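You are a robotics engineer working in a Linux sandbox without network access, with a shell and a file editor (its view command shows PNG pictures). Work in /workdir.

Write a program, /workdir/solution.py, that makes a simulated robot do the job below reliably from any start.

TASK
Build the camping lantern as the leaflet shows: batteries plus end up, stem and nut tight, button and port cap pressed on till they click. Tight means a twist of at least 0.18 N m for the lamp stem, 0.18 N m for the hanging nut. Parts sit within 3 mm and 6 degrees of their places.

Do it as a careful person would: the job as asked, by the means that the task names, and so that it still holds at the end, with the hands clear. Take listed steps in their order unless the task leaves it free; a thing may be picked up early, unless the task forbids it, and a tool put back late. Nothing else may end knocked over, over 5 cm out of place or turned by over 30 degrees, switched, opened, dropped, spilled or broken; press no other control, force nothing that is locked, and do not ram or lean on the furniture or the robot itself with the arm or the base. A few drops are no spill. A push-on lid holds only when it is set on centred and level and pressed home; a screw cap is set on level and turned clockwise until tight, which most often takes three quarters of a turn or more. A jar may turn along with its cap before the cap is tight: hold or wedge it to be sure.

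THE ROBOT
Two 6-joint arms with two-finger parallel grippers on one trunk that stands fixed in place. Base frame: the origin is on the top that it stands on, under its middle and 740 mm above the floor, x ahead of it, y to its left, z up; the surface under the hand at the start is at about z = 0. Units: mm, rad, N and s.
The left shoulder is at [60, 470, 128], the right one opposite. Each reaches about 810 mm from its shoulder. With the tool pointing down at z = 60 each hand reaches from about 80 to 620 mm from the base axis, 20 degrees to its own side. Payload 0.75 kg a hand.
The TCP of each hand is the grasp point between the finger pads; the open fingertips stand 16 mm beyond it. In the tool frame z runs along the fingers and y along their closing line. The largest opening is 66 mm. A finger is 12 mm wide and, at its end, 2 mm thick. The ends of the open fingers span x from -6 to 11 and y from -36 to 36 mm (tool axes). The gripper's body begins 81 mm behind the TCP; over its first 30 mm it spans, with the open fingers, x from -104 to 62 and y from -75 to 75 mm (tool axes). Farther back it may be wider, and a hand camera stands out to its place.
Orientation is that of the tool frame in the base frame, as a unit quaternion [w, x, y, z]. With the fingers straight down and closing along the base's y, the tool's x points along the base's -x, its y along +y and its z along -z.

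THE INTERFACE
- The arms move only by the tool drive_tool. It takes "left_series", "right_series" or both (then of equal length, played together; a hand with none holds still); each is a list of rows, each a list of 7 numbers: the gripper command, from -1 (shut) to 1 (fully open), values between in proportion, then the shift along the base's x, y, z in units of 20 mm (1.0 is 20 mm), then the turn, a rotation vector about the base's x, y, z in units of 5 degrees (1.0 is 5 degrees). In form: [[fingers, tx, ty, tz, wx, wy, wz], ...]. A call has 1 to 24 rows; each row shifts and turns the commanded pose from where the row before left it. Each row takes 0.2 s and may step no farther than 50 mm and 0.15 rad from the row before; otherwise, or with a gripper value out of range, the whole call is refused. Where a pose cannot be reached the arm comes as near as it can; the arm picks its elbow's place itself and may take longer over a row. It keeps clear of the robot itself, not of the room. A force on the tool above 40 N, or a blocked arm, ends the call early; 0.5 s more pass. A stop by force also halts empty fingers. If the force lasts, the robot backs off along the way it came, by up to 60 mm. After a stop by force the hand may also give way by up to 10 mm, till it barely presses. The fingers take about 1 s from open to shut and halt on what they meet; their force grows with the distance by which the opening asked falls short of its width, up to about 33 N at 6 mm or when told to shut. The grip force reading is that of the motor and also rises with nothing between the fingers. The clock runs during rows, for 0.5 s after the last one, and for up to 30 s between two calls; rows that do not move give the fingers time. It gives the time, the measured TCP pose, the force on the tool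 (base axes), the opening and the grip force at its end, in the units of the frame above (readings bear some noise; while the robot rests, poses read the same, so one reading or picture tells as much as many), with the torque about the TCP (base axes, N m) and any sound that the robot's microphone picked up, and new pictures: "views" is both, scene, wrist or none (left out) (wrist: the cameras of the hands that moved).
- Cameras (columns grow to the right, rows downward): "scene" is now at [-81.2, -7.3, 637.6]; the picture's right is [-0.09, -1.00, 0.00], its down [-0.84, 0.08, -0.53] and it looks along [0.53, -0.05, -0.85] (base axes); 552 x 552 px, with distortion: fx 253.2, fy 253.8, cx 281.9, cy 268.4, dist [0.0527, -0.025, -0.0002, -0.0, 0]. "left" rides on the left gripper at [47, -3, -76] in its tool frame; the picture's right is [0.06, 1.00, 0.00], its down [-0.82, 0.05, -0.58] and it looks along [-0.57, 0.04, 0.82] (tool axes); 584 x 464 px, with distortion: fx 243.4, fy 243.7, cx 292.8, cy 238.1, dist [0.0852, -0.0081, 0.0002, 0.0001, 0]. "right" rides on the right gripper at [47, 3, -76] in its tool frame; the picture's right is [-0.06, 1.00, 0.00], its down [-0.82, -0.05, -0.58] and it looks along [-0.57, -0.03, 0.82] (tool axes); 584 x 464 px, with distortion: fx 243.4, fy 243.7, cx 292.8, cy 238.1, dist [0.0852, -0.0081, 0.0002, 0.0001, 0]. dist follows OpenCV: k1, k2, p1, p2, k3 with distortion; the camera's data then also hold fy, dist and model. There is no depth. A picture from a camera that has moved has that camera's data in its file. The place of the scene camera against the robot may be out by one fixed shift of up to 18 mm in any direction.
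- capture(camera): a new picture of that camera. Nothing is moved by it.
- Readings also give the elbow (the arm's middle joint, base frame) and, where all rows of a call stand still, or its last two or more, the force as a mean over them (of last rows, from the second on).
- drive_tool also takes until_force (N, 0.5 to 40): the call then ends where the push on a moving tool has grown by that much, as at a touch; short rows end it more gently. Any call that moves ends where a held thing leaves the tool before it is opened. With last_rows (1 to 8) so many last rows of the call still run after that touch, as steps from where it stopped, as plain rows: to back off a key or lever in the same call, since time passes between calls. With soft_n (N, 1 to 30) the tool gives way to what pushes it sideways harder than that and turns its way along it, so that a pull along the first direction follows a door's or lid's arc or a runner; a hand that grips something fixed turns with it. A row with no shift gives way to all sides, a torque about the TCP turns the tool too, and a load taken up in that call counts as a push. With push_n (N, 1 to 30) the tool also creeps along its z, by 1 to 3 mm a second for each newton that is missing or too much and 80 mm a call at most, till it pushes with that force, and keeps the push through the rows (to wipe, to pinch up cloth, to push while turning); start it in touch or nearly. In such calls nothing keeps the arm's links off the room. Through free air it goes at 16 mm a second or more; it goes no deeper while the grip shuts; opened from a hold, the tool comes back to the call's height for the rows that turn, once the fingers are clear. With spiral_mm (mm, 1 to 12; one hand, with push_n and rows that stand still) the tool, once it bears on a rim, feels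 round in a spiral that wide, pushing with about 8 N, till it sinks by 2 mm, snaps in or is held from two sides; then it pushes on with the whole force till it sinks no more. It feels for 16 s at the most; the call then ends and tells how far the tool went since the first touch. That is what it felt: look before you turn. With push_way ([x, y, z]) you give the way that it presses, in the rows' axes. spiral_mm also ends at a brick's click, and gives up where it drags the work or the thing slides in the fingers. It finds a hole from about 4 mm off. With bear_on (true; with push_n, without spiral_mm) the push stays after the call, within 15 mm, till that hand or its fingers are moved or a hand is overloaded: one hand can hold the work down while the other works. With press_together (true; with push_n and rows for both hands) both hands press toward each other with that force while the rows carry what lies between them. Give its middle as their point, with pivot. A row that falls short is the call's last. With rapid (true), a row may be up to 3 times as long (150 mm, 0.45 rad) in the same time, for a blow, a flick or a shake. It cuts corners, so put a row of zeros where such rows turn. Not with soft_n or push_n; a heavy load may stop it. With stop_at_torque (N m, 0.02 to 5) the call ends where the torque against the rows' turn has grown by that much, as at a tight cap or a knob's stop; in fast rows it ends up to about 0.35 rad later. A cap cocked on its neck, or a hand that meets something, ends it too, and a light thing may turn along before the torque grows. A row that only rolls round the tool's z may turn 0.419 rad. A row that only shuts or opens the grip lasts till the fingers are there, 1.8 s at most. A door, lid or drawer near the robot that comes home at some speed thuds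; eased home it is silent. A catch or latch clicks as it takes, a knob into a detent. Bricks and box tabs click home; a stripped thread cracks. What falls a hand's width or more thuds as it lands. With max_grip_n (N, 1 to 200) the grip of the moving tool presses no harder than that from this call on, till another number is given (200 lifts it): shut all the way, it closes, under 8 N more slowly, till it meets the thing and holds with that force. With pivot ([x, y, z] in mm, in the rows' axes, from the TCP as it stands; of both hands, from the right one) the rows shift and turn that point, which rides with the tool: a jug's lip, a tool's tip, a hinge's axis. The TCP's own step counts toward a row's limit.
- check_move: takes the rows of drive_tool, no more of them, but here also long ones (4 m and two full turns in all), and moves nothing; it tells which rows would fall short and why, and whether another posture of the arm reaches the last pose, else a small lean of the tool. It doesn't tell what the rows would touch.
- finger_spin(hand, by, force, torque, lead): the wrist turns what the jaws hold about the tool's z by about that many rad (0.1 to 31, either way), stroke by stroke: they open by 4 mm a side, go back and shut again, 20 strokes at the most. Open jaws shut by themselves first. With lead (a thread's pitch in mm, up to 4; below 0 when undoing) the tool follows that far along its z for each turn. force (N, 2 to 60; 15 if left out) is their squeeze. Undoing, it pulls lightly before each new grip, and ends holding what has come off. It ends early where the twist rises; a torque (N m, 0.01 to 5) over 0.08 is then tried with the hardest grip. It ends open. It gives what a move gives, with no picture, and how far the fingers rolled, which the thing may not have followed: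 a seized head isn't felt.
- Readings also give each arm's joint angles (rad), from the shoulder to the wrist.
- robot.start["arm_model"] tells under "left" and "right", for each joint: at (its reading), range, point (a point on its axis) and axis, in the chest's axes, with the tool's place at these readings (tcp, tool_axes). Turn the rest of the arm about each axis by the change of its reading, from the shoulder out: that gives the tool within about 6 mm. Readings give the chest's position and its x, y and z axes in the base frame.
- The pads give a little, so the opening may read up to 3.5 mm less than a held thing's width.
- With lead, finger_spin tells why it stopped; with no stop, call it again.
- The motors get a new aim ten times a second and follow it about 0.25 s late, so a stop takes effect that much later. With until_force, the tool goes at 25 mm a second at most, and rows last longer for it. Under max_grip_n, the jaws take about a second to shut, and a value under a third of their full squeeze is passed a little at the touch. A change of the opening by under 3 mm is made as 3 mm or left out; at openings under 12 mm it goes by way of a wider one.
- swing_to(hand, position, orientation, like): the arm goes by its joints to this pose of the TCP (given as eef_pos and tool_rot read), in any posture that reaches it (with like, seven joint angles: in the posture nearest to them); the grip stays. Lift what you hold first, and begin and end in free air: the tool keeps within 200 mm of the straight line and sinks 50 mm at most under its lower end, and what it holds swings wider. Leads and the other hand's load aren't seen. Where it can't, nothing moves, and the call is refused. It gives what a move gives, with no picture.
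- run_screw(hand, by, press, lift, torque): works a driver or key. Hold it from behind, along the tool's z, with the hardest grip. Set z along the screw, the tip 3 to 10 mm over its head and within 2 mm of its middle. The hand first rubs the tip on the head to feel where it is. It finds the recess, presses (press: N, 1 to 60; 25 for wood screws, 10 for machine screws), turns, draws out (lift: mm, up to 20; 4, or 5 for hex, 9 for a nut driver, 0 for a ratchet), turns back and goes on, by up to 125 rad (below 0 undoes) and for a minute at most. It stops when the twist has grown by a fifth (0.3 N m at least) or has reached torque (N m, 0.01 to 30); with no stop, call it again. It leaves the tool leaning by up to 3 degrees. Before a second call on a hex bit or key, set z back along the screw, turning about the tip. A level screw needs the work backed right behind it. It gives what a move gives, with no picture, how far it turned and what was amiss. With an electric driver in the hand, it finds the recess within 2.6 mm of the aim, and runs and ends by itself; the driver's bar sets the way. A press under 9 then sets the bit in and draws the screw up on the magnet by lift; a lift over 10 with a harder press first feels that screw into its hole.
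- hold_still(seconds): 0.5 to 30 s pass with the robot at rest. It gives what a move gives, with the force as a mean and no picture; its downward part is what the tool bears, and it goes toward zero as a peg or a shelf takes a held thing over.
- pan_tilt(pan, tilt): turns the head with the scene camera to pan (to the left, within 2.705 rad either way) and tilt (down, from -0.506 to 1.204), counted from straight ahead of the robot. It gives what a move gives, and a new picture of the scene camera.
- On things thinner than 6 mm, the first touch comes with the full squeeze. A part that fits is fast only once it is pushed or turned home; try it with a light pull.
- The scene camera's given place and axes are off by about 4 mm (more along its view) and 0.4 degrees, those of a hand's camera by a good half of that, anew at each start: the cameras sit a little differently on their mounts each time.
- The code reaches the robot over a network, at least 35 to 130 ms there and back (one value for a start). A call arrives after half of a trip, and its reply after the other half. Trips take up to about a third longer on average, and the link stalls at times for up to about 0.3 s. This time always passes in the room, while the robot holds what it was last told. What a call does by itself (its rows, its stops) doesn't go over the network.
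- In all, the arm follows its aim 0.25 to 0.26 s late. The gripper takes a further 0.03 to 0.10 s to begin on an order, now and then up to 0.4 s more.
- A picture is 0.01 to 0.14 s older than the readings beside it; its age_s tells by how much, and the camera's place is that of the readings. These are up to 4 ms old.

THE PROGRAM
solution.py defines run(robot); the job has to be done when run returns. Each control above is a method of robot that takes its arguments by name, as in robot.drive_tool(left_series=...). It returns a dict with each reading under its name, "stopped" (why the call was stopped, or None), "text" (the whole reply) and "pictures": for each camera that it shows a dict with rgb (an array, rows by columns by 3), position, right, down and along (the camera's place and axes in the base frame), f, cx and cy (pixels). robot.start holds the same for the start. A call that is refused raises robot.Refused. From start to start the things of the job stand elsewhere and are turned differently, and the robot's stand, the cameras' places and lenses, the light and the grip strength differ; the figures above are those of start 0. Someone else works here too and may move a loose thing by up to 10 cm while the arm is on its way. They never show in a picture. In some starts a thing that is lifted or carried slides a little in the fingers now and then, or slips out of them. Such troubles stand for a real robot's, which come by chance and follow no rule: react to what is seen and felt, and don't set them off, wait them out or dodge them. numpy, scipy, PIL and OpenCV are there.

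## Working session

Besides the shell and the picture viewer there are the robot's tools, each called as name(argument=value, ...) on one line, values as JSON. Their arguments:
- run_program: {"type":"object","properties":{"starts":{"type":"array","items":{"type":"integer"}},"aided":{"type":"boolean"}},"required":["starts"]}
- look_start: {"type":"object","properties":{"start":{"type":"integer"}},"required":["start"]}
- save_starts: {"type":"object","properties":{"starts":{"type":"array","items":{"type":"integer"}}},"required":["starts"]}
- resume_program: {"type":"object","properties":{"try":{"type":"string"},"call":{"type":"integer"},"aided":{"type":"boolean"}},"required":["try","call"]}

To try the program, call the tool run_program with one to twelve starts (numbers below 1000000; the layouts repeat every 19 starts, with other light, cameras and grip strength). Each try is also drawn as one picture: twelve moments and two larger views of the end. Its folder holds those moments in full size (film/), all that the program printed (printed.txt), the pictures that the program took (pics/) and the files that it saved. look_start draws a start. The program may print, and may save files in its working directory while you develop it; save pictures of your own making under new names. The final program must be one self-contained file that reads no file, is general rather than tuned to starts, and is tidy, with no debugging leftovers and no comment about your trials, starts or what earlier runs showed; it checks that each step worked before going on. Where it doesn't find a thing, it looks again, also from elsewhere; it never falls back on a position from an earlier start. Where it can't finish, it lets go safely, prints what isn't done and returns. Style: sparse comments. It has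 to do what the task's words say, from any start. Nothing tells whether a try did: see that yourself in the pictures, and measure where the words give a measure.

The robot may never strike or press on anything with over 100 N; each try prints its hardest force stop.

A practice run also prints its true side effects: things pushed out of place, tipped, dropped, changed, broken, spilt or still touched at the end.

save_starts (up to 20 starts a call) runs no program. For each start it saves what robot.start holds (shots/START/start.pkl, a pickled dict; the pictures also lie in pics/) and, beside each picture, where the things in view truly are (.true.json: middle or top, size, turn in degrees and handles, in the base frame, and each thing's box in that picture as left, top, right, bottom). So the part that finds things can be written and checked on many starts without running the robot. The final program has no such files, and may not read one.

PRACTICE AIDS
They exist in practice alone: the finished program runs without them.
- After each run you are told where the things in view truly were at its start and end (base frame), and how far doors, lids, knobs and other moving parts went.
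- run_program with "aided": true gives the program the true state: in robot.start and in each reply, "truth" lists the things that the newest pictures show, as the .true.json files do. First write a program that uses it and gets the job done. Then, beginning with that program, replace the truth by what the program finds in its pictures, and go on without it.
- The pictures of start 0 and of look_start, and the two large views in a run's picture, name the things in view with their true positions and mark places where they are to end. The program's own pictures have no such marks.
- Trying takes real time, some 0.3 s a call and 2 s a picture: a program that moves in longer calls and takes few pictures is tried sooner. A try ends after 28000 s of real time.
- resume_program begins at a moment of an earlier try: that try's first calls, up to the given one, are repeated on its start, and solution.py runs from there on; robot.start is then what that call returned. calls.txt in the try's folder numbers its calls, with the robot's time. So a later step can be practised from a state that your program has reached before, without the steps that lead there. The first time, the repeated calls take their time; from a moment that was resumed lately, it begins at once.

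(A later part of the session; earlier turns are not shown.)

```bash
cd /workdir; cat src/d_world.py
```

```text
# ---------------------------------------------------------------- estimation

JOSTLE = np.array([1, 1, 0, 0, 0, DEG])
WOBBLE = np.array([1, 1, 0, 0.03, 0.03, 0])


class Filter:
    """Mean and covariance of all the small corrections."""

    def __init__(self):
        self.x, self.P = np.zeros(0), np.zeros((0, 0))

    def add(self, sigma):
        index = len(self.x) + np.arange(len(sigma))
        self.x, self.P = np.pad(self.x, (0, len(sigma))), np.pad(self.P, (0, len(sigma)))
        self.reset(index, sigma)
        return index

    def reset(self, index, sigma):
        self.x[index] = self.P[index] = self.P[:, index] = 0
        self.loosen(index, sigma)

    def loosen(self, index, sigma):
        self.P[index, index] += np.square(sigma)

    def fade(self, index, sigma, keep):
        self.x[index] *= keep
        self.P[index] *= keep
        self.P[:, index] *= keep
        self.loosen(index, sigma * np.sqrt(1 - keep ** 2))

    def observe(self, H, miss, sigma):
        gain = self.P @ H / (H @ self.P @ H + sigma ** 2)
        self.x, self.P = self.x + gain * miss, self.P - np.outer(gain, H @ self.P)


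class Node:
    """A frame that rides on a parent frame (or stands in the room), with an estimated correction."""

    def __init__(self, state, parent=None, local=np.eye(4), sigma=np.zeros(6)):
        self.state, self.index = state, state.add(sigma)
        self.put(parent, local, sigma)

    def put(self, parent, local, sigma, pivot=None):
        """Start afresh; sigma is along and about the parent's axes through the pivot."""
        self.parent, self.local = parent, local
        self.pivot = frame(local[:3, 3] if pivot is None else pivot)
        self.state.reset(self.index, sigma)

    def pass_to(self, parent, sigma, pivot=None):
        """Ride on another parent from now on, keeping what is known of the pose."""
        above, G = (parent.pose(), self.gain() - parent.gain()) if parent else (np.eye(4), self.gain())
        self.parent, self.local = parent, inv(above) @ self.pose()
        self.pivot = frame(self.local[:3, 3] if pivot is None else pivot)
        J = np.eye(len(self.state.x))
        J[self.index] = inv(adjoint(above @ self.pivot)) @ G
        self.state.x[self.index], self.state.P = 0, J @ self.state.P @ J.T
        self.state.loosen(self.index, sigma)

    def pin(self, point, other, axis, value, sigma):
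        """Learn how far along an axis of the other frame (or of the room) a point of this one lies."""
        T, G = (other.pose(), self.gain() - other.gain()) if other else (np.eye(4), self.gain())
        p, a = carry(self.pose(), point), T[:3, :3] @ axis
        self.state.observe(np.r_[a, np.cross(p, a)] @ G, value - a @ (p - T[:3, 3]), sigma)

    def doubt(self, other):
        """The level direction in which the origin's place on another frame is least sure, and by how much."""
        H = np.c_[[X, Y], np.cross(self.at, [X, Y])] @ (self.gain() - other.gain())
        variances, axes = np.linalg.eigh(H @ self.state.P @ H.T)
        return np.r_[axes[:, 1], 0], np.sqrt(variances[1])

    def relative(self):
        return self.pivot @ nudge(self.state.x[self.index]) @ shifted(self.local, -self.pivot[:3, 3])

    def pose(self):
        return self.parent.pose() @ self.relative() if self.parent else self.relative()

    def gain(self):
        """The twist of this frame for a change of each state."""
        G = self.parent.gain() if self.parent else np.zeros((6, len(self.state.x)))
        pivot = shifted(self.pivot, self.state.x[self.index[:3]])
        G[:, self.index] += adjoint(self.parent.pose() @ pivot if self.parent else pivot)
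        return G

    @property
    def at(self):
        return self.pose()[:3, 3]


class Camera(Node):
    wood = WOOD


class Thing(Node):
    def __init__(self, state, kind):
        super().__init__(state)
        self.kind, self.shape, self.rest = kind, SHAPES[kind], np.eye(4)
        self.found = self.fitted = self.done = self.tumbled = self.endwise = False

    @property
    def known(self):
        return self.found and getattr(self.parent, 'known', True)

    @property
    def held(self):
        return hasattr(self.parent, 'load')

    @property
    def lies(self):
        return bool(lean(self.pose()) > 50 * DEG)

    @property
    def yaw(self):
        return bearing(self.pose()[:3, 2 if self.lies else 0])

    @property
    def middle(self):
        return carry(self.pose(), self.shape.middle)

    def swap_ends(self):
        self.put(None, self.pose() @ frame(Z * self.shape.height, rot(X * PI)), 3 * JOSTLE, self.middle)


def camera_frame(picture):
    u, _, vt = np.linalg.svd(np.array([picture['right'], picture['down'], picture['along']], float).T)
    return frame(picture['position'], u @ vt)


class World:
    """The things on the table, and how pictures tell where they are."""

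    def __init__(self):
        self.state = Filter()
        self.things = []

    def add(self, kind):
        self.things.append(Thing(self.state, kind))
        return self.things[-1]

    def visible(self, view, thing, T, local):
        """Which of the thing's own points the view shows when the thing is at T."""
        points, eye = carry(T, local), view.camera.at
        keep = view.shows(points) & (bool(thing.shape.belly) | ~thing.shape.hides(local, carry(inv(T), eye), -0.3))
        middle = carry(T, thing.shape.middle)
        for other in self.things:
            if other.known and other is not thing and (other.fitted or not other.shape.belly) and keep.any():
                d = other.middle - eye
                aside = norm(d - unit(middle - eye) * np.clip(d @ unit(middle - eye), 0, norm(middle - eye)))
                if aside < other.shape.span + thing.shape.span:
                    back = inv(other.pose())
                    keep &= ~other.shape.hides(carry(back, points), carry(back, eye), 2 if thing.held else -0.3)
        return keep

    def outline(self, view, thing, T):
        eye = carry(inv(T), view.camera.at)
        spacing = np.clip(thing.shape.span / 8, 1, 4 * norm(eye - thing.shape.middle) / view.f[0])
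        points, tangents = thing.shape.outline(eye, spacing)
        keep = self.visible(view, thing, T, points)
        return points[keep], tangents[keep]

    def skin(self, view, thing, T):
        seen = {name: p[self.visible(view, thing, T, p)] for name, p in thing.shape.skin.items()}
        return {name: view.project(carry(T, p)) for name, p in seen.items() if len(p)}

    def align(self, view, uv, normals, covariance, skin, reach):
        """The outline, shifted and scaled within what is in doubt so that it suits the picture best."""
        centre = uv.mean(0)
        swell = ((uv - centre) * normals).sum(1)
        doubt = min(2 * np.sqrt(swell @ covariance @ swell) / (swell @ swell), 0.08)
        n = min(int(doubt * abs(swell).mean() / 1.2), 3)
        tries = [centre + (uv - centre) * (1 + doubt * i / max(n, 1)) for i in range(-n, n + 1)]
        found = [view.match(p, normals, skin, reach, 1 + (reach > 12) + (reach > 45), 0.3, 0.12) for p in tries]
        best = np.argmax([score for _, score in found])
        return tries[best] + found[best][0]

    def swing(self, view, uv, normals, covariance):
        """A rod's outline, moved in the two ways that are most in doubt so that it suits the picture best."""
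        variances, modes = np.linalg.eigh(covariance)
        modes = modes[:, -2:] * np.sqrt(variances[-2:])
        amounts = grid(*[np.linspace(-3, 3, 2 * int(4 * size) + 3) for size in abs(modes).max(0).clip(max=15)], [0])[:, :2].T
        tries = uv[:, None] + normals[:, None] * (modes @ amounts)[..., None]
        return tries[:, np.argmax(view.sharpness(tries, normals[:, None]) - 0.01 * (amounts ** 2).sum(0))]

    def fit(self, view, thing, within=90):
        """Refine the estimate by the thing's outline. Returns how much of it is seen, False, or None if out of sight."""
        state, start = self.state, self.state.x.copy()
        view = view.glassy() if thing.shape.belly else view
        G = thing.gain() - view.camera.gain()
        S = G @ state.P @ G.T
        slender = thing.kind == 'rod'
        core = Z if slender else 1  # the width of a shiny rod tells nothing of its distance
        least = 30 if slender and thing.held and view.camera.parent is not thing.parent else 14
        for turn, reach in enumerate((5, 4, 3, 2.5, 2)):
            T = thing.pose()
            if turn in (0, 2):
                local, tangents = self.outline(view, thing, T)
                if len(local) < least:
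                    state.x = start
                    return None
            uv, normals = view.trace(carry(T, local), tangents @ T[:3, :3].T)
            if turn == 0:
                J = view.motion(carry(T, local * core), normals)
                doubt = 3 * np.sqrt(((J @ S) * J).sum(1).max())
                if doubt > 4 and slender:
                    uv, reach = self.swing(view, uv, normals, J @ S @ J.T), 2.5
                elif doubt > 4:
                    uv = self.align(view, uv, normals, J @ S @ J.T, self.skin(view, thing, T), min(doubt, within))
                reach = np.clip(doubt, 2.5, reach)
            target, weight = view.edges(uv, normals, reach)
            for _ in range(2):
                miss = ((target - view.project(carry(thing.pose(), local))) * normals).sum(1)
                spread = ((target - uv) * normals).sum(1) if turn == 0 else miss
                J = view.motion(carry(thing.pose(), local * core), normals)
                Jw = J.T * weight / (1 + (spread / (0.3 * reach)) ** 2) / 1.2 ** 2
                blend = inv(np.eye(6) + Jw @ J @ S)
                pull = blend @ Jw @ (miss + J @ G @ (state.x - start))
                state.x = start + state.P @ G.T @ pull
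        support, surprise = np.mean(weight * (abs(miss) < 1.2)), pull @ S @ pull
        skin = self.skin(view, thing, thing.pose())
        colour = np.concatenate([view.sample(view.colour[name], p)[0] for name, p in skin.items()] + [[1]]).mean()
        faint = 0.55 if thing.shape.belly else 1
        if support < (0.45 * faint if colour > 0.4 * faint else 0.65) or surprise > 40:
            state.x = start
            return False
        PG = state.P @ G.T
        state.P = state.P - PG @ blend @ Jw @ J @ PG.T
        state.P = (state.P + state.P.T) / 2
        return support

    def slide(self, view, rod):
        """Follow a held rod that has slid along itself, which only its end shows."""
        shifts = np.arange(-22, 8, 0.5)
        score = view.rod_end(carry(rod.pose(), (160 + shifts[:, None]) * Z), rod.at)[0]
        if rod.relative()[0, 2] < 0.05 and score.max() > max(0.6, score[abs(shifts) < 2.5].max() + 0.2):
            rod.local = rod.local @ frame(Z * shifts[score.argmax()])

    def slants(self, view, rod, sways):
        """For each of these shifts of its top, how much of a standing rod's sides the view shows."""
        local, tangents = self.outline(view, rod, rod.pose())
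        points = carry(rod.pose(), local)[:, None] + sways * (local[:, 2, None, None] - 10) / 150
        tangents = tangents[:, None] @ rod.pose()[:3, :3].T
        return len(local) * view.sharpness(*view.trace(points, tangents)) if len(local) else np.zeros(len(sways))

    def wrong_way_round(self, view, thing):
        """Whether a thing's foot (a battery's band, a cap's hole or sharp rim) shows at its top; None if unclear."""
        def shade(image, r, z):
            points = hoops((r, z))
            points = carry(thing.pose(), points[self.visible(view, thing, thing.pose(), points)])
            return np.median(view.sample(image, view.project(points))) if len(points) > 3 else np.nan

        def swapped():
            thing.swap_ends()
            return (self.fit(view, thing, 3) or 0) + self.rate(view, thing, thing.pose(), 0)[0]
        if thing.kind == 'battery':
            difference = shade(view.colour['blue'], 13, 9.2) - shade(view.colour['blue'], 13, 38.8)
            return None if thing.lies and not abs(difference) > 0.25 else difference > 0.25
        if thing.kind in PINS and thing.lies:
            difference = swapped() - swapped()
            return difference > 0 if abs(difference) > 0.08 else None
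        top = thing.shape.height
        return thing.kind in PINS and shade(view.rgb, 1.5, top) + 1 < 0.75 * shade(view.rgb, 6.6, top)

    def unexplained(self, view, thing):
        """The part of the picture that no other thing accounts for."""
        view = copy.copy(view)
        for other in self.things:
            if (other.fitted or other.known and other is not thing) and not other.shape.belly and other.parent is not thing:
                view.cover(carry(other.pose(), other.shape.cloud), 1)
        return np.isinf(view.range).astype(np.uint8)

    def prospects(self, view, thing, rest):
        """Places on the table where the thing's colour shows."""
        colour, patch = next(iter(thing.shape.skin.items()))
        free = self.unexplained(view, thing)
        spots = TABLE + Z * carry(rest, patch)[:, 2].mean()
        uv, shown = view.project(spots), view.shows(spots.reshape(-1, 3)).reshape(spots.shape[:2])
        amount, wood = (view.sample(view.colour[name] * free, uv) * shown for name in (colour, 'wood'))
        if thing.kind == 'leaflet':
            amount = cv2.blur(amount * np.roll(wood, 4, 0), (106, 15))
            for side in (-70, 70):
                amount *= np.roll(cv2.blur(wood, (20, 10)), (-6, side), (0, 1))
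        else:
            size = np.clip(thing.shape.span * 0.75, 6, 45) / 4
            amount = cv2.GaussianBlur(amount, (0, 0), size) - cv2.GaussianBlur(amount, (0, 0), 2.5 * size)
            table = cv2.convexHull(cv2.findNonZero((cv2.blur(wood, (9, 9)) > 0.5 * wood.max() - 0.01).astype(np.uint8)))
            amount *= cv2.fillConvexPoly(np.zeros_like(amount), table, 1)
        peak = (amount == cv2.dilate(amount, np.ones((7, 7)))) & (amount > 0.02)
        return spots[peak][np.argsort(-amount[peak])]

    def rate(self, view, thing, T, within=30):
        """How well the thing near T suits the picture, and the pose that suits best."""
        view = view.glassy() if thing.shape.belly else view
        local, tangents = self.outline(view, thing, T)
        skin = self.skin(view, thing, T)
        colour, patch = next(iter(thing.shape.skin.items()))
        facing = (~thing.shape.hides(patch, carry(inv(T), view.camera.at), -0.3)).sum()
        if len(local) < 14 or len(skin.get(colour, ())) <= 0.45 * facing or view.shows(carry(T, thing.shape.cloud)).mean() < 0.4:
            return 0, T
        middle = carry(T, [patch.mean(0)])
        reach = 2 + min((6 + 0.3 * thing.shape.span) * view.f[0] / norm(middle - view.camera.at), within)
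        shift, score = view.match(*view.trace(carry(T, local), tangents @ T[:3, :3].T), skin, reach, max(1, reach // 10))
        if thing.kind != 'leaflet':
            hull = cv2.convexHull(view.project(carry(T, thing.shape.cloud)).astype(np.float32))[:, 0] + shift
            around = hull + 4 * unit(hull - hull.mean(0))
            score -= 0.5 * view.sample(view.colour[colour], around).mean()
        moved = view.on_plane(view.project(middle) + shift, middle[0, 2]) - middle
        return (score, shifted(T, moved[0])) if np.isfinite(moved).all() else (0, T)

    def search(self, view, thing, groups, near, within):
        """Look for the thing on the table, resting in one of the given groups of ways."""
        patch, rated = next(iter(thing.shape.skin.values())).mean(0), []
        for rests in groups:
            spots = [p for p in self.prospects(view, thing, rests[0]) if norm((p - near)[:2]) < within]
            spots = [near] * (within < 100 or thing.kind == 'base') + spots[:5 if len(rests) > 1 else 12]
            poses = [shifted(rest, (spot - carry(rest, patch)) * (1, 1, 0)) for spot in spots for rest in rests]
            rated += sorted([self.rate(view, thing, T) for T in poses], key=lambda r: -r[0])[:6 if len(rests) > 1 else 3]
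        return self.choose(view, thing, rated, len(groups[-1]) > 1)

    def search_rod(self, view, rod):
        """A fallen rod shows as a streak that is greyer than both its sides."""
        streaks, steps, free = [], np.arange(-320, 320, 2), self.unexplained(view, rod)
        before, centre = (rod.parent, rod.relative()), np.nan_to_num(view.on_plane(view.centre, 3)[0])
        wood = view.colour['wood'] * (view.haze < -0.4) * (view.feature[..., 0] > 70)
        for yaw in np.arange(0, 180, 3) * DEG:
            spots = carry(upright(*centre, yaw), grid(steps, steps, [0])).reshape(len(steps), -1, 3)
            uv = view.project(spots)
            haze = view.sample(view.haze, uv)
            ridge = ramp(haze - cv2.dilate(haze, np.uint8([[1, 0, 0, 0, 0, 0, 0, 0, 1]])), 0.08, 0.22)
            on_table = (cv2.blur(view.sample(wood, uv), (31, 31)) > 0.35) & (abs(spots).max(2) < 700)
            streak = cv2.blur(ridge * view.sample(free, uv) * on_table, (2, 80), borderType=cv2.BORDER_CONSTANT)
            streaks.append((streak.max(), frame(spots[streak == streak.max()][0], rot(Z * yaw) @ rot(Y * PI / 2))))
        for score, T in sorted(streaks, key=lambda streak: -streak[0])[:6]:
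            rod.put(None, T @ frame(-80 * Z), np.array([4, 4, 2, 0.02, 0.02, 0.04]), T[:3, 3])
            if score > 0.4 and self.fit(view, rod, within=3):
                return True
        rod.put(*before, WOBBLE)
        return False

    def choose(self, view, thing, rated, turns):
        """Put the thing at the best of these rated poses, if the picture bears it out."""
        state, best = self.state, 0
        chosen = *_, x, P = thing.parent, thing.local, thing.pivot, state.x, state.P
        for score, T in rated:
            if score > 0.37:
                state.x, state.P = x.copy(), P.copy()
                thing.put(None, T, np.array([30, 30, 0, 0, 0, 0.2 * turns]), carry(T, thing.shape.middle))
                support = self.fit(view, thing, within=3)
                if support and (score := max(score, self.rate(view, thing, thing.pose(), 0)[0])) > 0.4:
                    if (merit := score + 0.5 * support * turns) > best:
                        best, chosen = merit, (None, thing.local, thing.pivot, state.x, state.P)
        thing.parent, thing.local, thing.pivot, state.x, state.P = chosen
        thing.found |= best > 0
        return best > 0


TABLE = grid(np.arange(-140, 760, 4), np.arange(-680, 680, 4), [0]).reshape(-1, 340, 3)


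def standing(kind):
    """The ways in which a thing of this kind can stand on the table."""
    if kind == 'leaflet':
        return [frame(R=rot(Z * yaw * DEG) @ rot(Y * 35 * DEG)) for yaw in range(-24, 25, 2)]
    return [upright(0, 0, 0, yaw * DEG)
            for yaw in range(0, 360, {'base': 15, 'rack': 5}.get(kind, 360))]


def lying(kind):
    shape = SHAPES[kind]
    tilts = (68, 90, 112) if shape.belly else (90,)
    return [frame(Z * shape.radius, rot(Z * yaw * DEG) @ rot(Y * tilt * DEG)) @ frame(-Z * shape.height / 2)
            for yaw in range(0, 360, 20) for tilt in tilts]
```

```bash
cd /workdir; cat src/e_arm.py src/f_job.py
```

```text
# ---------------------------------------------------------------- arms

SLACK = np.array([0.15, 0.25, 0.25, 0.25, 0.3, 0.25]) * DEG
SAG = np.array([0, 0.8, 0.8, 1, 1, 0]) * DEG
FINGER_EDGES = [((-4.08, 0.8, 8.24), (-23.22, 6.12, -44.62)), ((7.6, 0.07, 15.94), (2.22, -0.02, 15.76)),
                ((16.87, 20.51, -25.96), (9.66, 4.68, 10.17))]
FINGER_HULL = np.array([(-4, 0.8, 8), (2, 0, 16), (7.6, 0, 16), (9.7, 4.7, 10), (-32, 8, -68), (-32, 40, -68),
                        (22, 31, -50), (22, 8, -58)])
MIRROR = np.array([1, -1, 1])
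FINGER_BOXES = np.array([(-5, 10, 0, 6, 6, 16), (-10, 14, 1, 13, -8, 6), (-17, 18, 2, 21, -27, -8),
                         (-27, 23, 4, 32, -81, -27)], float).reshape(-1, 3, 2)
HAND_BOXES = np.array([(-22, 18, -76, 76, -108, -81), (-45, 15, -22, 22, -140, -85), (-130, -45, -25, 25, -140, -96),
                       (15, 62, -24, 24, -102, -72), (-42, 42, -42, 42, -235, -140)], float).reshape(-1, 3, 2)
FIXTURES = [hoops((52, 0), (52, 20), (52, 40)), np.vstack([hoops((34, z)) - X * z / 3 for z in range(0, 400, 20)])] + [
    hoops(*circles) + (x, y, 0) for y in (-470, 470)
    for x, *circles in ((60, (110, 0), (110, 15)), (60, (75, 40), (75, 70), (75, 100)), (-80, (65, 0), (65, 75)))]
KEEP_OUT = [np.vstack([circle(r, z, 60, y, 48)[0] for z in range(90, 200, 20) for y in (-470, 470)]
                      + [circle(52, z, -z / 3, 0, 20)[0] for z in range(60, 400, 20)])
            for r in (116, 104)]  # where the robot lets no hand go, with and without room to spare
PLAY = np.array([0.11, 0.21, 0.13, 0.1, 0.17, 0.1]) * DEG
STILL = np.array([0.05, 0.15, 0.1, 0.15, 0.15, 0.4]) * DEG
FINE = np.array([0.4, 0.4, 0.7, 0.4 * DEG, 0.4 * DEG, 0.8 * DEG])
DETOUR = np.array([0.3, 0.3, 0.3, 0.4, 0.2, 0.7])
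ROW = np.repeat([20, 5 * DEG], 3)
REST = np.zeros(6)
PAD = np.array([2.5, 0, 8])  # the middle of a grip in the tool frame
TIP = np.array([8.5, 0, 16])


def hand_boxes(width):
    finger = FINGER_BOXES + Y[:, None] * min(width, 66) / 2
    return np.vstack([finger, np.sort(finger * MIRROR[:, None]), HAND_BOXES])


HAND_CLOUD = box_cloud(hand_boxes(60))
LINK_CLOUD = corners((-24, 24) * 3)


class Limb(Node):
    """Where an arm's tool truly is: the read joint angles plus lasting and passing errors."""

    def __init__(self, state, name, start):
        self.state, self.name, self.q = state, name, None
        self.shoulder = np.array([60, 470 if name == 'left' else -470, 128.0])
        self.offset, self.sag, self.slack = state.add(np.full(6, 2 * DEG)), state.add(SAG), state.add(SLACK)
        self.read(start)
        lens = inv(self.reading) @ camera_frame(start['pictures'][name])
        self.camera = Camera(state, self, lens, np.array([2.5, 2.5, 2.5, 0.3 * DEG, 0.3 * DEG, 0.3 * DEG]))

    def read(self, reply):
        w, x, y, z = reply[self.name + '_tool_rot']
        self.reading = frame(reply[self.name + '_eef_pos'], Rotation.from_quat([x, y, z, w]).as_matrix())
        q = inverse(self.shoulder, self.reading, strict=False)
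        if self.q is not None:
            self.state.fade(self.slack, SLACK, np.exp(-norm(q - self.q) / 2))
        self.q, self.width = q, reply[self.name + '_width']
        tool, axes, points = forward(self.shoulder, q)
        self.lever = np.cross(carry(tool, -100 * Z) - points, axes)[:, 2] / 300

    @property
    def error(self):
        return self.state.x[self.offset] + self.state.x[self.sag] * self.lever + self.state.x[self.slack]

    def pose(self):
        return forward(self.shoulder, self.q + self.error)[0]

    def gain(self):
        _, axes, points = forward(self.shoulder, self.q + self.error)
        G = np.zeros((6, len(self.state.x)))
        G[:, self.offset] = G[:, self.slack] = np.hstack([np.cross(points, axes), axes]).T
        G[:, self.sag] = G[:, self.offset] * self.lever
        return G

    def cloud(self, q):
        """Points all over the arm at true joint angles q."""
        tool, _, joints = forward(self.shoulder, q)
        links = [p + LINK_CLOUD for a, b in (joints[1:3], joints[2:4]) for p in np.linspace(a, b, 10)]
        return np.vstack(links + [carry(tool, HAND_CLOUD)])

    def pieces(self):
        """Point sets whose hulls make up the arm."""
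        tool, _, joints = forward(self.shoulder, self.q + self.error)
        ball = corners((-28, 28) * 3)
        links = [np.vstack([a + (b - a) * f + ball for f in (t, t + 0.25)])
                 for a, b in (joints[1:3], joints[2:4]) for t in (0, 0.25, 0.5, 0.75)]
        finger = FINGER_HULL + Y * self.width / 2
        return [carry(tool, p) for p in (finger, finger * MIRROR, *map(corners, HAND_BOXES))] + links

    def mask(self, view):
        for points in self.pieces()[:2 if view.camera is self.camera else None]:
            view.cover(points, 2)

    def fit_fingers(self, view):
        """Find how the camera sits on the hand from the edges of the open fingers."""
        p, t = (np.vstack(v)[::2] for v in zip(*[segment(a, b) for a, b in FINGER_EDGES]))
        p = p + Y * self.width / 2
        points = carry(self.pose(), np.vstack([p, p * MIRROR]))
        tangents = np.vstack([t, -t * MIRROR]) @ self.pose()[:3, :3].T
        state, start = self.state, self.state.x.copy()
        G = self.gain() - self.camera.gain()
        S = G @ state.P @ G.T
        for reach in (20, 16, 12, 9, 6, 4, 3, 3):
            uv, normals = view.trace(points, tangents)
            target, weight = view.edges(uv, -normals, reach, from_dark=True)
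            miss, J = ((target - uv) * normals).sum(1), view.motion(points, normals)
            Jw = J.T * weight * view.shows(points) / (1 + (miss / (0.25 * reach)) ** 2)
            blend = inv(np.eye(6) + Jw @ J @ S)
            state.x = start + state.P @ G.T @ blend @ Jw @ (miss + J @ G @ (state.x - start))
        good = np.mean((weight * (abs(miss) < 1))[view.shows(points)]) > 0.6
        if good:
            state.P = state.P - state.P @ G.T @ blend @ Jw @ J @ G @ state.P
        else:
            state.x = start
        return good


def between(A, B, f):
    return frame(A[:3, 3] + f * (B[:3, 3] - A[:3, 3]), rot(f * rotvec(B[:3, :3] @ A[:3, :3].T)) @ A[:3, :3])


def apart(A, B):
    return norm(B[:3, 3] - A[:3, 3]), norm(rotvec(B[:3, :3] @ A[:3, :3].T))


def tool_at(point, azimuth, pitch=0):
    R = heading(azimuth, pitch)
    return frame(point - R @ PAD, R)


class Arm(Limb):
    """An arm that moves to true poses, round whatever stands in its way."""

    def __init__(self, job, name):
        super().__init__(job.world.state, name, job.robot.start)
        self.job, self.lag, self.opening, self.load = job, np.zeros(6), 66, None
        side = np.sign(self.shoulder[1])
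        self.home = tool_at(np.array([310, 500 * side, 290]), 0.12 * side)

    def joints(self, T):
        return inverse(self.shoulder, T)

    def outward(self, point):
        return bearing(point - self.shoulder)

    def facing(self, point, distance, R):
        """The pose with these axes in which the camera sees the point between the fingers."""
        return frame(point - R @ (self.camera.relative()[:3, 3] + distance * unit(Z - 0.3 * X)), R)

    def play(self, q, way):
        """How far friction makes each joint trail its aim when it turns that way."""
        reach = norm((forward(self.shoulder, q)[2][3] - self.shoulder)[:2])
        return np.where(way > 0, PLAY, -PLAY - np.array([0, 0.002 * reach - 0.25, 0.33, 0, 0, 0]) * DEG)

    def send(self, steps, **options):
        rows = [[min(self.opening / 33 - 1, 1.0), *map(float, step / ROW)] for step in steps]
        return self.job.call('drive_tool', **{self.name + '_series': rows}, **options)

    def drive(self, path, rest=1, **options):
        """Take the joints through these readings, aiming past each by what friction holds back."""
        q, aim, rows = self.q, forward(self.shoulder, self.q + self.lag)[0], []
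        start, moving = self.q, np.ptp([q, *path], axis=0) > STILL
        for goal in path:
            self.lag = np.where(moving, self.play(goal, goal - q), self.lag)
            q, last, aim = goal, aim, forward(self.shoulder, goal + self.lag)[0]
            distance, angle = apart(last, aim)
            n = int(max(distance / 48, angle / 0.145)) + 1
            rows += [np.r_[(aim - last)[:3, 3], rotvec(aim[:3, :3] @ last[:3, :3].T)] / n] * n
        rows += [REST] * rest
        for i in range(0, len(rows), 24):
            reply = self.send(rows[i:i + 24], **options)
            if 'out of reach' in reply['text']:
                self.lag = np.zeros(6)
                raise Trouble(f'the {self.name} arm fell short')
            if reply['stopped']:
                break
        stuck = np.clip(self.lag + q - self.q, self.play(q, -PLAY), PLAY)
        self.lag = np.where(abs(self.q - start) > 0.08 * DEG, self.lag, stuck)
        if reply['stopped'] and path and 'push_n' not in options:
            self.lag = np.zeros(6)
            raise Trouble(f"the {self.name} arm {reply['stopped']}")
        return reply

    def line(self, T, step=20, **options):
        """Move straight to a true tool pose."""
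        start = self.pose()
        distance, angle = apart(start, T)
        n = int(max(distance, angle * 250) / step) + 3
        return self.drive([inverse(self.shoulder, between(start, T, (i + 1) / n), False) - self.error
                           for i in range(n)], **options)

    def correct(self, point, shift, R):
        """Shift a point of the tool a little and turn it towards R, if possible without reversing shoulder or elbow."""
        now, axes, joints = forward(self.shoulder, self.q + self.error)
        J = (np.hstack([np.cross(axes, carry(now, point) - joints), axes]) / FINE).T
        wanted, options = np.r_[shift, 0.7 * rotvec(R @ now[:3, :3].T)] / FINE, []
        for free in itertools.product((0, 1), repeat=2):
            A = J * (1, *free, 1, 1, 1)
            step = np.linalg.solve(A.T @ A + np.eye(6) / (1.5 * DEG) ** 2, A.T @ wanted)
            options.append((wanted @ (wanted - A @ step) + 3 * (step * self.lag < 0)[1:3].sum(), step))
        step = min(options, key=lambda option: option[0])[1]
        return self.drive([self.q + step * f for f in (1 / 3, 2 / 3, 1)])

    def settle(self, T, point=PAD, within=0.6):
        """Correct until the given point of the tool is where T puts it."""
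        for leeway in np.arange(1, 3, 0.15):
            miss = carry(T, point) - carry(self.pose(), point)
            if norm(miss * (1, 1, 0.5)) < within * leeway and apart(self.pose(), T)[1] < 1.3 * DEG * leeway:
                return
            if leeway > 1.8 and miss[2] < -3:
                return self.relax()
            self.correct(point, 0.7 * miss, T[:3, :3])

    def feed(self, T, point, step, give=7):
        """Lower a point of the tool to where T puts it, keeping it in line. False if something stops it short."""
        strain, target, forces = 0, carry(T, point), []
        while (miss := target - carry(self.pose(), point))[2] < -0.5 and strain <= give:
            if norm(miss[:2]) > 25:
                raise Trouble(f'the {self.name} hand is far off its line')
            down = np.clip(-miss[2], 1.5, 2.5 if strain else step)
            forces.append(self.correct(point, np.r_[0.65 * miss[:2], -down], T[:3, :3])[self.name + '_ft_force'][2])
            sunk = (target - miss - carry(self.pose(), point))[2]
            strain = 0 if sunk > 0.4 * down and strain < 5 else strain + down - sunk
            strain = max(strain, forces[-1] - min(forces) - 15)
        if strain > 3:
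            self.relax()
        return strain <= give

    def push(self, force, **options):
        """Press down with a force, then ease off."""
        reply = self.drive([], rest=4 if options else 10, push_n=force, push_way=[0, 0, -1], **options)
        if not reply['stopped']:
            self.relax()

    def relax(self):
        """Stop pressing: a move that is ended by force makes the measured pose the commanded one."""
        self.send([np.r_[1.5 * Z, 0, 0, 0]] * 12, until_force=0.5)
        self.lag = np.zeros(6)

    def shift(self, by):
        """Move by a vector, leaning the tool outward if the reach demands it."""
        T, bend = shifted(self.pose(), by), min(self.q[2] + self.error[2], JOINT_MIN[2]) - 0.03
        leaning = (frame(T[:3, 3], rot(level(self.q[0] - PI / 2) * a) @ T[:3, :3]) for a in np.arange(0, 0.4, 0.02))
        self.line(next((P for P in leaning if inverse(self.shoulder, P, False)[2] > bend), T))

    def set_jaws(self, width, force=200):
        self.opening = width
        return self.drive([], rest=4 if force > 8 else 9, max_grip_n=force)

    def obstacles(self, ignore=(), alone=False):
        clouds = [carry(t.pose(), t.shape.cloud) for t in self.job.world.things
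                  if t.known and t not in ignore and not (self.load and self.load in (t, t.parent))]
        other = [arm.cloud(arm.q + arm.error) for arm in self.job.arms if arm is not self and not alone]
        return np.vstack(clouds + FIXTURES + other + [self.job.backdrop()])

    def clearance(self, q, cloud, width, under_way=False):
        """The least gap between the arm at true joint angles q and the cloud or the table."""
        tool, _, joints = forward(self.shoulder, q)
        boxes = hand_boxes(width)
        local = carry(inv(tool), np.vstack([cloud, self.job.keep_out]))
        gaps = [box_gap(local[norm(local + 70 * Z, axis=1) < 230], boxes)]
        lowest = np.minimum(boxes[..., 0] * tool[2, :3], boxes[..., 1] * tool[2, :3]).sum(1) + tool[2, 3]
        gaps += [lowest[0 if under_way else 8:].min() - 5, level(q[0]) @ (joints[3] - self.shoulder) - 50]
        high = cloud[cloud[:, 2] > 105]
        for a, b in (joints[1:3], joints[2:4]):
            along = np.clip((high - a) @ (b - a) / 300 ** 2, 0, 1)[:, None]
            gaps.append(norm(high - a - along * (b - a), axis=1).min() - 35)
        if under_way and self.load:
            shape, T = self.load.shape, tool @ self.load.relative()
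            local = carry(inv(T), cloud)
            x, y, z = local.T
            gaps.append(np.hypot((np.hypot(x, y) - shape.radius).clip(0), np.maximum(-z, z - shape.height).clip(0)).min())
            gaps += [carry(T, shape.cloud)[:, 2].min(), box_gap(local, shape.boxes)]
        return min(gaps)

    def sweep(self, *stops):
        """Joint angles at short steps along straight lines in joint space."""
        path = []
        for a, b in zip(stops, stops[1:]):
            n = int(max(norm((b - a)[:3] * (500, 500, 400)) / 30, abs(b - a).max() / 0.11)) + 1
            path += [a + (b - a) * (i + 1) / n for i in range(n)]
        return path

    def raised(self, q, height):
        """The posture with the tool at this height, drawn in as far as the reach demands."""
        T = forward(self.shoulder, q)[0]
        for inward in range(0, 300, 20):
            up = self.joints(shifted(T, Z * max(height - T[2, 3], 0) - level(q[0]) * inward))
            if up is not None and up[2] >= min(q[2] - 0.01, 0.75):
                return up
        return q

    def detour(self, start, goal, free):
        """A free path between two postures, found by growing a random tree from each; None if they don't meet."""
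        def grow(tree, target):
            branch = min(tree, key=lambda b: norm((b[-1] - target) / DETOUR))
            for q in itertools.takewhile(free, self.sweep(branch[-1], target)):
                tree.append(branch := branch + [q])
            return branch
        trees, chance = ([[start]], [[goal]]), self.job.chance
        hubs = [self.raised(start, 300), self.raised(goal, 300), self.joints(self.home)]
        scattered = chance.normal(chance.dirichlet((1, 1, 1), 120) @ hubs, DETOUR)
        for i, target in enumerate([*hubs, *scattered.clip(JOINT_MIN + DETOUR, JOINT_MAX - DETOUR)]):
            a = grow(trees[i % 2], target)
            b = grow(trees[1 - i % 2], a[-1])
            if np.allclose(a[-1], b[-1]):
                return b + a[::-1] if i % 2 else a + b[::-1]

    def travel(self, T):
        """Move to a pose in free air."""
        now, goal, cloud = self.q + self.error, self.joints(T), self.obstacles()
        if goal is None:
            raise NoWay('a pose is out of reach')

        def gap(q):
            return self.clearance(q, cloud, self.width if self.load else self.opening, True)
        rising = (self.raised(now, self.at[2] + rise) for rise in range(20, 101, 20))
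        start = max([now, *itertools.takewhile(lambda q: gap(q) > min(gap(now), 4) - 1, rising)], key=lambda q: min(gap(q), 15))
        wanted, best, chosen = min(25, 0.8 * gap(start), 0.8 * gap(goal)), 2, None
        for height in (0, 120, 170, 220, 270, 320, 370):
            path = self.sweep(start, self.raised(start, height), self.raised(goal, height), goal)
            if not (chosen and best >= wanted) and all(gap(q) > best for q in path):
                best, chosen = min(map(gap, path)), path
        for margin in wanted * np.array([1, 0.6, 0.3]):
            if margin > best and (path := self.detour(start, goal, lambda q: gap(q) >= margin)):
                best, chosen = margin, path
        if chosen is None:
            raise NoWay(f'the {self.name} arm finds no free way')
        self.drive([q - self.error for q in self.sweep(now, start)[:-1] + chosen])


# ---------------------------------------------------------------- looking

KINDS = ['leaflet', 'base', 'hood', 'cover', 'rack', 'stem', *['rod'] * 4, 'reflector', 'diffuser', *['battery'] * 4, 'seal',
         'nut', 'button', 'cap', 'globe']
TOPPLING = ['button', 'cap', 'battery', 'stem', 'diffuser', 'globe', 'rod', 'nut']
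SLIDE = np.array([0.5, 0.1, 1, 0.005, 0.02, 0.01])


class Lookout:
    """The robot with its cameras, and what it knows of the table."""

    def __init__(self, robot):
        self.robot, self.world, self.pan, self.keep_out = robot, World(), None, KEEP_OUT[0]
        self.clicks, self.failures, self.chance = 0, 0, np.random.default_rng(0)
        self.arms = [Arm(self, name) for name in ('left', 'right')]
        self.scene = Camera(self.world.state, None, camera_frame(robot.start['pictures']['scene']),
                            np.array([10, 10, 10, 0.5 * DEG, 0.5 * DEG, 0.5 * DEG]))
        self.things = [self.world.add(kind) for kind in KINDS]
        self.base, self.rack = self.one('base'), self.one('rack')
        for thing, place in zip(self.every('stem') + self.every('rod'), [(0, 0)] + SOCKETS):
            thing.put(self.rack, upright(*place, RACK_BOARD[5]), np.zeros(6))
            thing.found = True
        self.one('nut').tumbled = True

    def every(self, kind):
        return [t for t in self.things if t.kind == kind]

    def one(self, kind):
        return self.every(kind)[0]

    def other(self, arm):
        return self.arms[arm is self.arms[0]]

    def backdrop(self):
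        """Points on the leaflet's stand and on the wall behind it."""
        leaflet = self.one('leaflet')
        T = upright(*leaflet.at, bearing(leaflet.pose()[:3, 0])) if leaflet.known else upright(480, 0)
        stand = grid(range(0, 181, 20), (-170, 170), range(5, 246, 20))
        wall = grid([215], range(-800, 800, 30), range(0, 450, 30))
        return carry(T, np.vstack([stand[stand[:, 2] < 10 + 1.4 * stand[:, 0]], wall]))

    def call(self, name, **arguments):
        try:
            reply = getattr(self.robot, name)(**arguments)
        except self.robot.Refused as refusal:
            raise Trouble(f'{name} was refused: {refusal}') from None
        self.clicks += 'snap' in str(reply.get('heard'))
        if 'left_eef_pos' in reply:
            for arm in self.arms:
                arm.read(reply)
        for arm in self.arms:
            if arm.load and arm.width < 0.5 * arm.held_width:
                arm.held_width, arm.lag = 0, np.zeros(6)
                raise Trouble(f'the {arm.load.kind} slipped in the fingers')
        return reply

    def picture(self, arm=None):
        """A new view from an arm's camera or from the scene camera."""
        name = arm.name if arm else 'scene'
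        view = View(self.call('capture', camera=name)['pictures'][name], arm.camera if arm else self.scene)
        for a in self.arms:
            a.mask(view)
        if not arm:
            for points in FIXTURES:
                view.cover(points, 3)
        return view

    def turn_head(self, pan):
        if pan != self.pan:
            T = camera_frame(self.call('pan_tilt', pan=pan, tilt=1.05)['pictures']['scene'])
            self.scene.local, self.scene.pivot, self.pan = T, frame(T[:3, 3]), pan
            self.world.state.loosen(self.scene.index, np.array([2, 2, 2, 0.2 * DEG, 0.2 * DEG, 0.2 * DEG]))

    def park(self, arm):
        if apart(arm.pose(), arm.home)[0] > 40:
            arm.travel(arm.home)

    def look(self, arm=None, first=None):
        """Take a picture and follow every thing in it. Returns the view and, by thing, whether it was seen."""
        view, seen = self.picture(arm), {}
        if arm and arm.load:
            self.world.state.loosen(arm.load.index, SLIDE * (1 + 2 * (arm.load.kind == 'seal')))
            if arm.load.kind == 'rod' and not arm.load.lies:
                self.world.slide(view, arm.load)
        for thing in sorted(self.things, key=lambda t: (t.kind == 'globe', t is not first)):
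            unsure = thing.fitted and thing.kind in ('globe', 'rod')
            if thing.known and not unsure and (not arm or norm(thing.middle - arm.camera.at) < 420):
                seen[thing] = self.world.fit(view, thing)
        return view, seen

    def find_rack(self, view, near, within):
        """The rack is told from the rods and stem that it still holds."""
        held = [t for t in self.things if t.parent is self.rack]
        self.rack.shape = rack_shape([tuple(t.local[:2, 3]) for t in held])
        found = self.world.search(view, self.rack, [standing('rack')], near, within)
        self.rack.shape = SHAPES['rack']
        for thing in held:
            tilt = 0.015 * (thing.kind == 'rod')
            thing.put(self.rack, thing.local, np.array([1.5, 1.5, 0, tilt, tilt, 0]))
        return found

    def find_lantern(self, view, near, within):
        """The base is told together with what has been built on it."""
        built = [(t.shape, t.relative()[:3, 3]) for t in self.things if t.fitted and t.kind not in ('globe', 'rod', 'battery')]
        self.base.shape = joined([(SHAPES['base'], np.zeros(3))] + built)
        found = self.world.search(view, self.base, [standing('base')], near, within)
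        self.base.shape = SHAPES['base']
        return found

    def find(self, view, thing, within=np.inf):
        near = thing.middle
        if thing is self.rack:
            return self.find_rack(view, near, within)
        if thing is self.base:
            return self.find_lantern(view, near, within)
        if thing.kind == 'rod':
            if view.camera is not self.scene:
                thing.found = bool(thing.parent and self.world.fit(view, thing)) or self.world.search_rod(view, thing)
            return thing.found
        may_lie = thing.kind in TOPPLING and (thing.tumbled or thing.lies)
        found = self.world.search(view, thing, [standing(thing.kind)] + [lying(thing.kind)] * may_lie, near, within)
        thing.tumbled |= may_lie
        return found

    def follow(self, arm, thing):
        """Make sure that the hand camera sees the thing where it is thought to be."""
        self.world.state.loosen((thing.parent or thing).index, 2 * JOSTLE * (1, 1, 0, 0, 0, 0.3))
        view, seen = self.look(arm, thing)
        if not seen.get(thing):
            lost = thing.parent if thing.parent and not seen.get(thing.parent) else thing
            was, lost.found = lost.at, False
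            if not self.find(view, lost, 170) or norm(lost.at - was) > 12 or lost.tumbled:
                raise Trouble(f'the {thing.kind} is not where it was')

    def glance(self):
        """Check the loose things with the scene camera, and look for those that have gone."""
        for thing in self.things:
            self.world.state.loosen(thing.index, 0.5 * JOSTLE * (not thing.parent))
        view, seen = self.look()
        for thing in self.things:
            if not thing.found:
                self.find(view, thing)
            elif not thing.parent and seen.get(thing) is False:
                thing.found = False
                self.find(view, thing, 140)
                thing.found = True

    def survey(self):
        """Clear the arms away and look over the table, turning the head for whatever is missing."""
        for arm in sorted(self.arms, key=lambda arm: -arm.at[2]) * 2:
            with contextlib.suppress(NoWay):
                self.park(arm)
        for pan in (0, 0.45, -0.45):
            self.turn_head(pan)
            self.glance()
            if all(thing.found or thing.kind == 'rod' for thing in self.things):
                break

    def wake(self):
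        for arm in self.arms:
            arm.fit_fingers(View(self.robot.start['pictures'][arm.name], arm.camera))
            arm.drive(arm.sweep(arm.q, arm.raised(arm.q, 270)))
```

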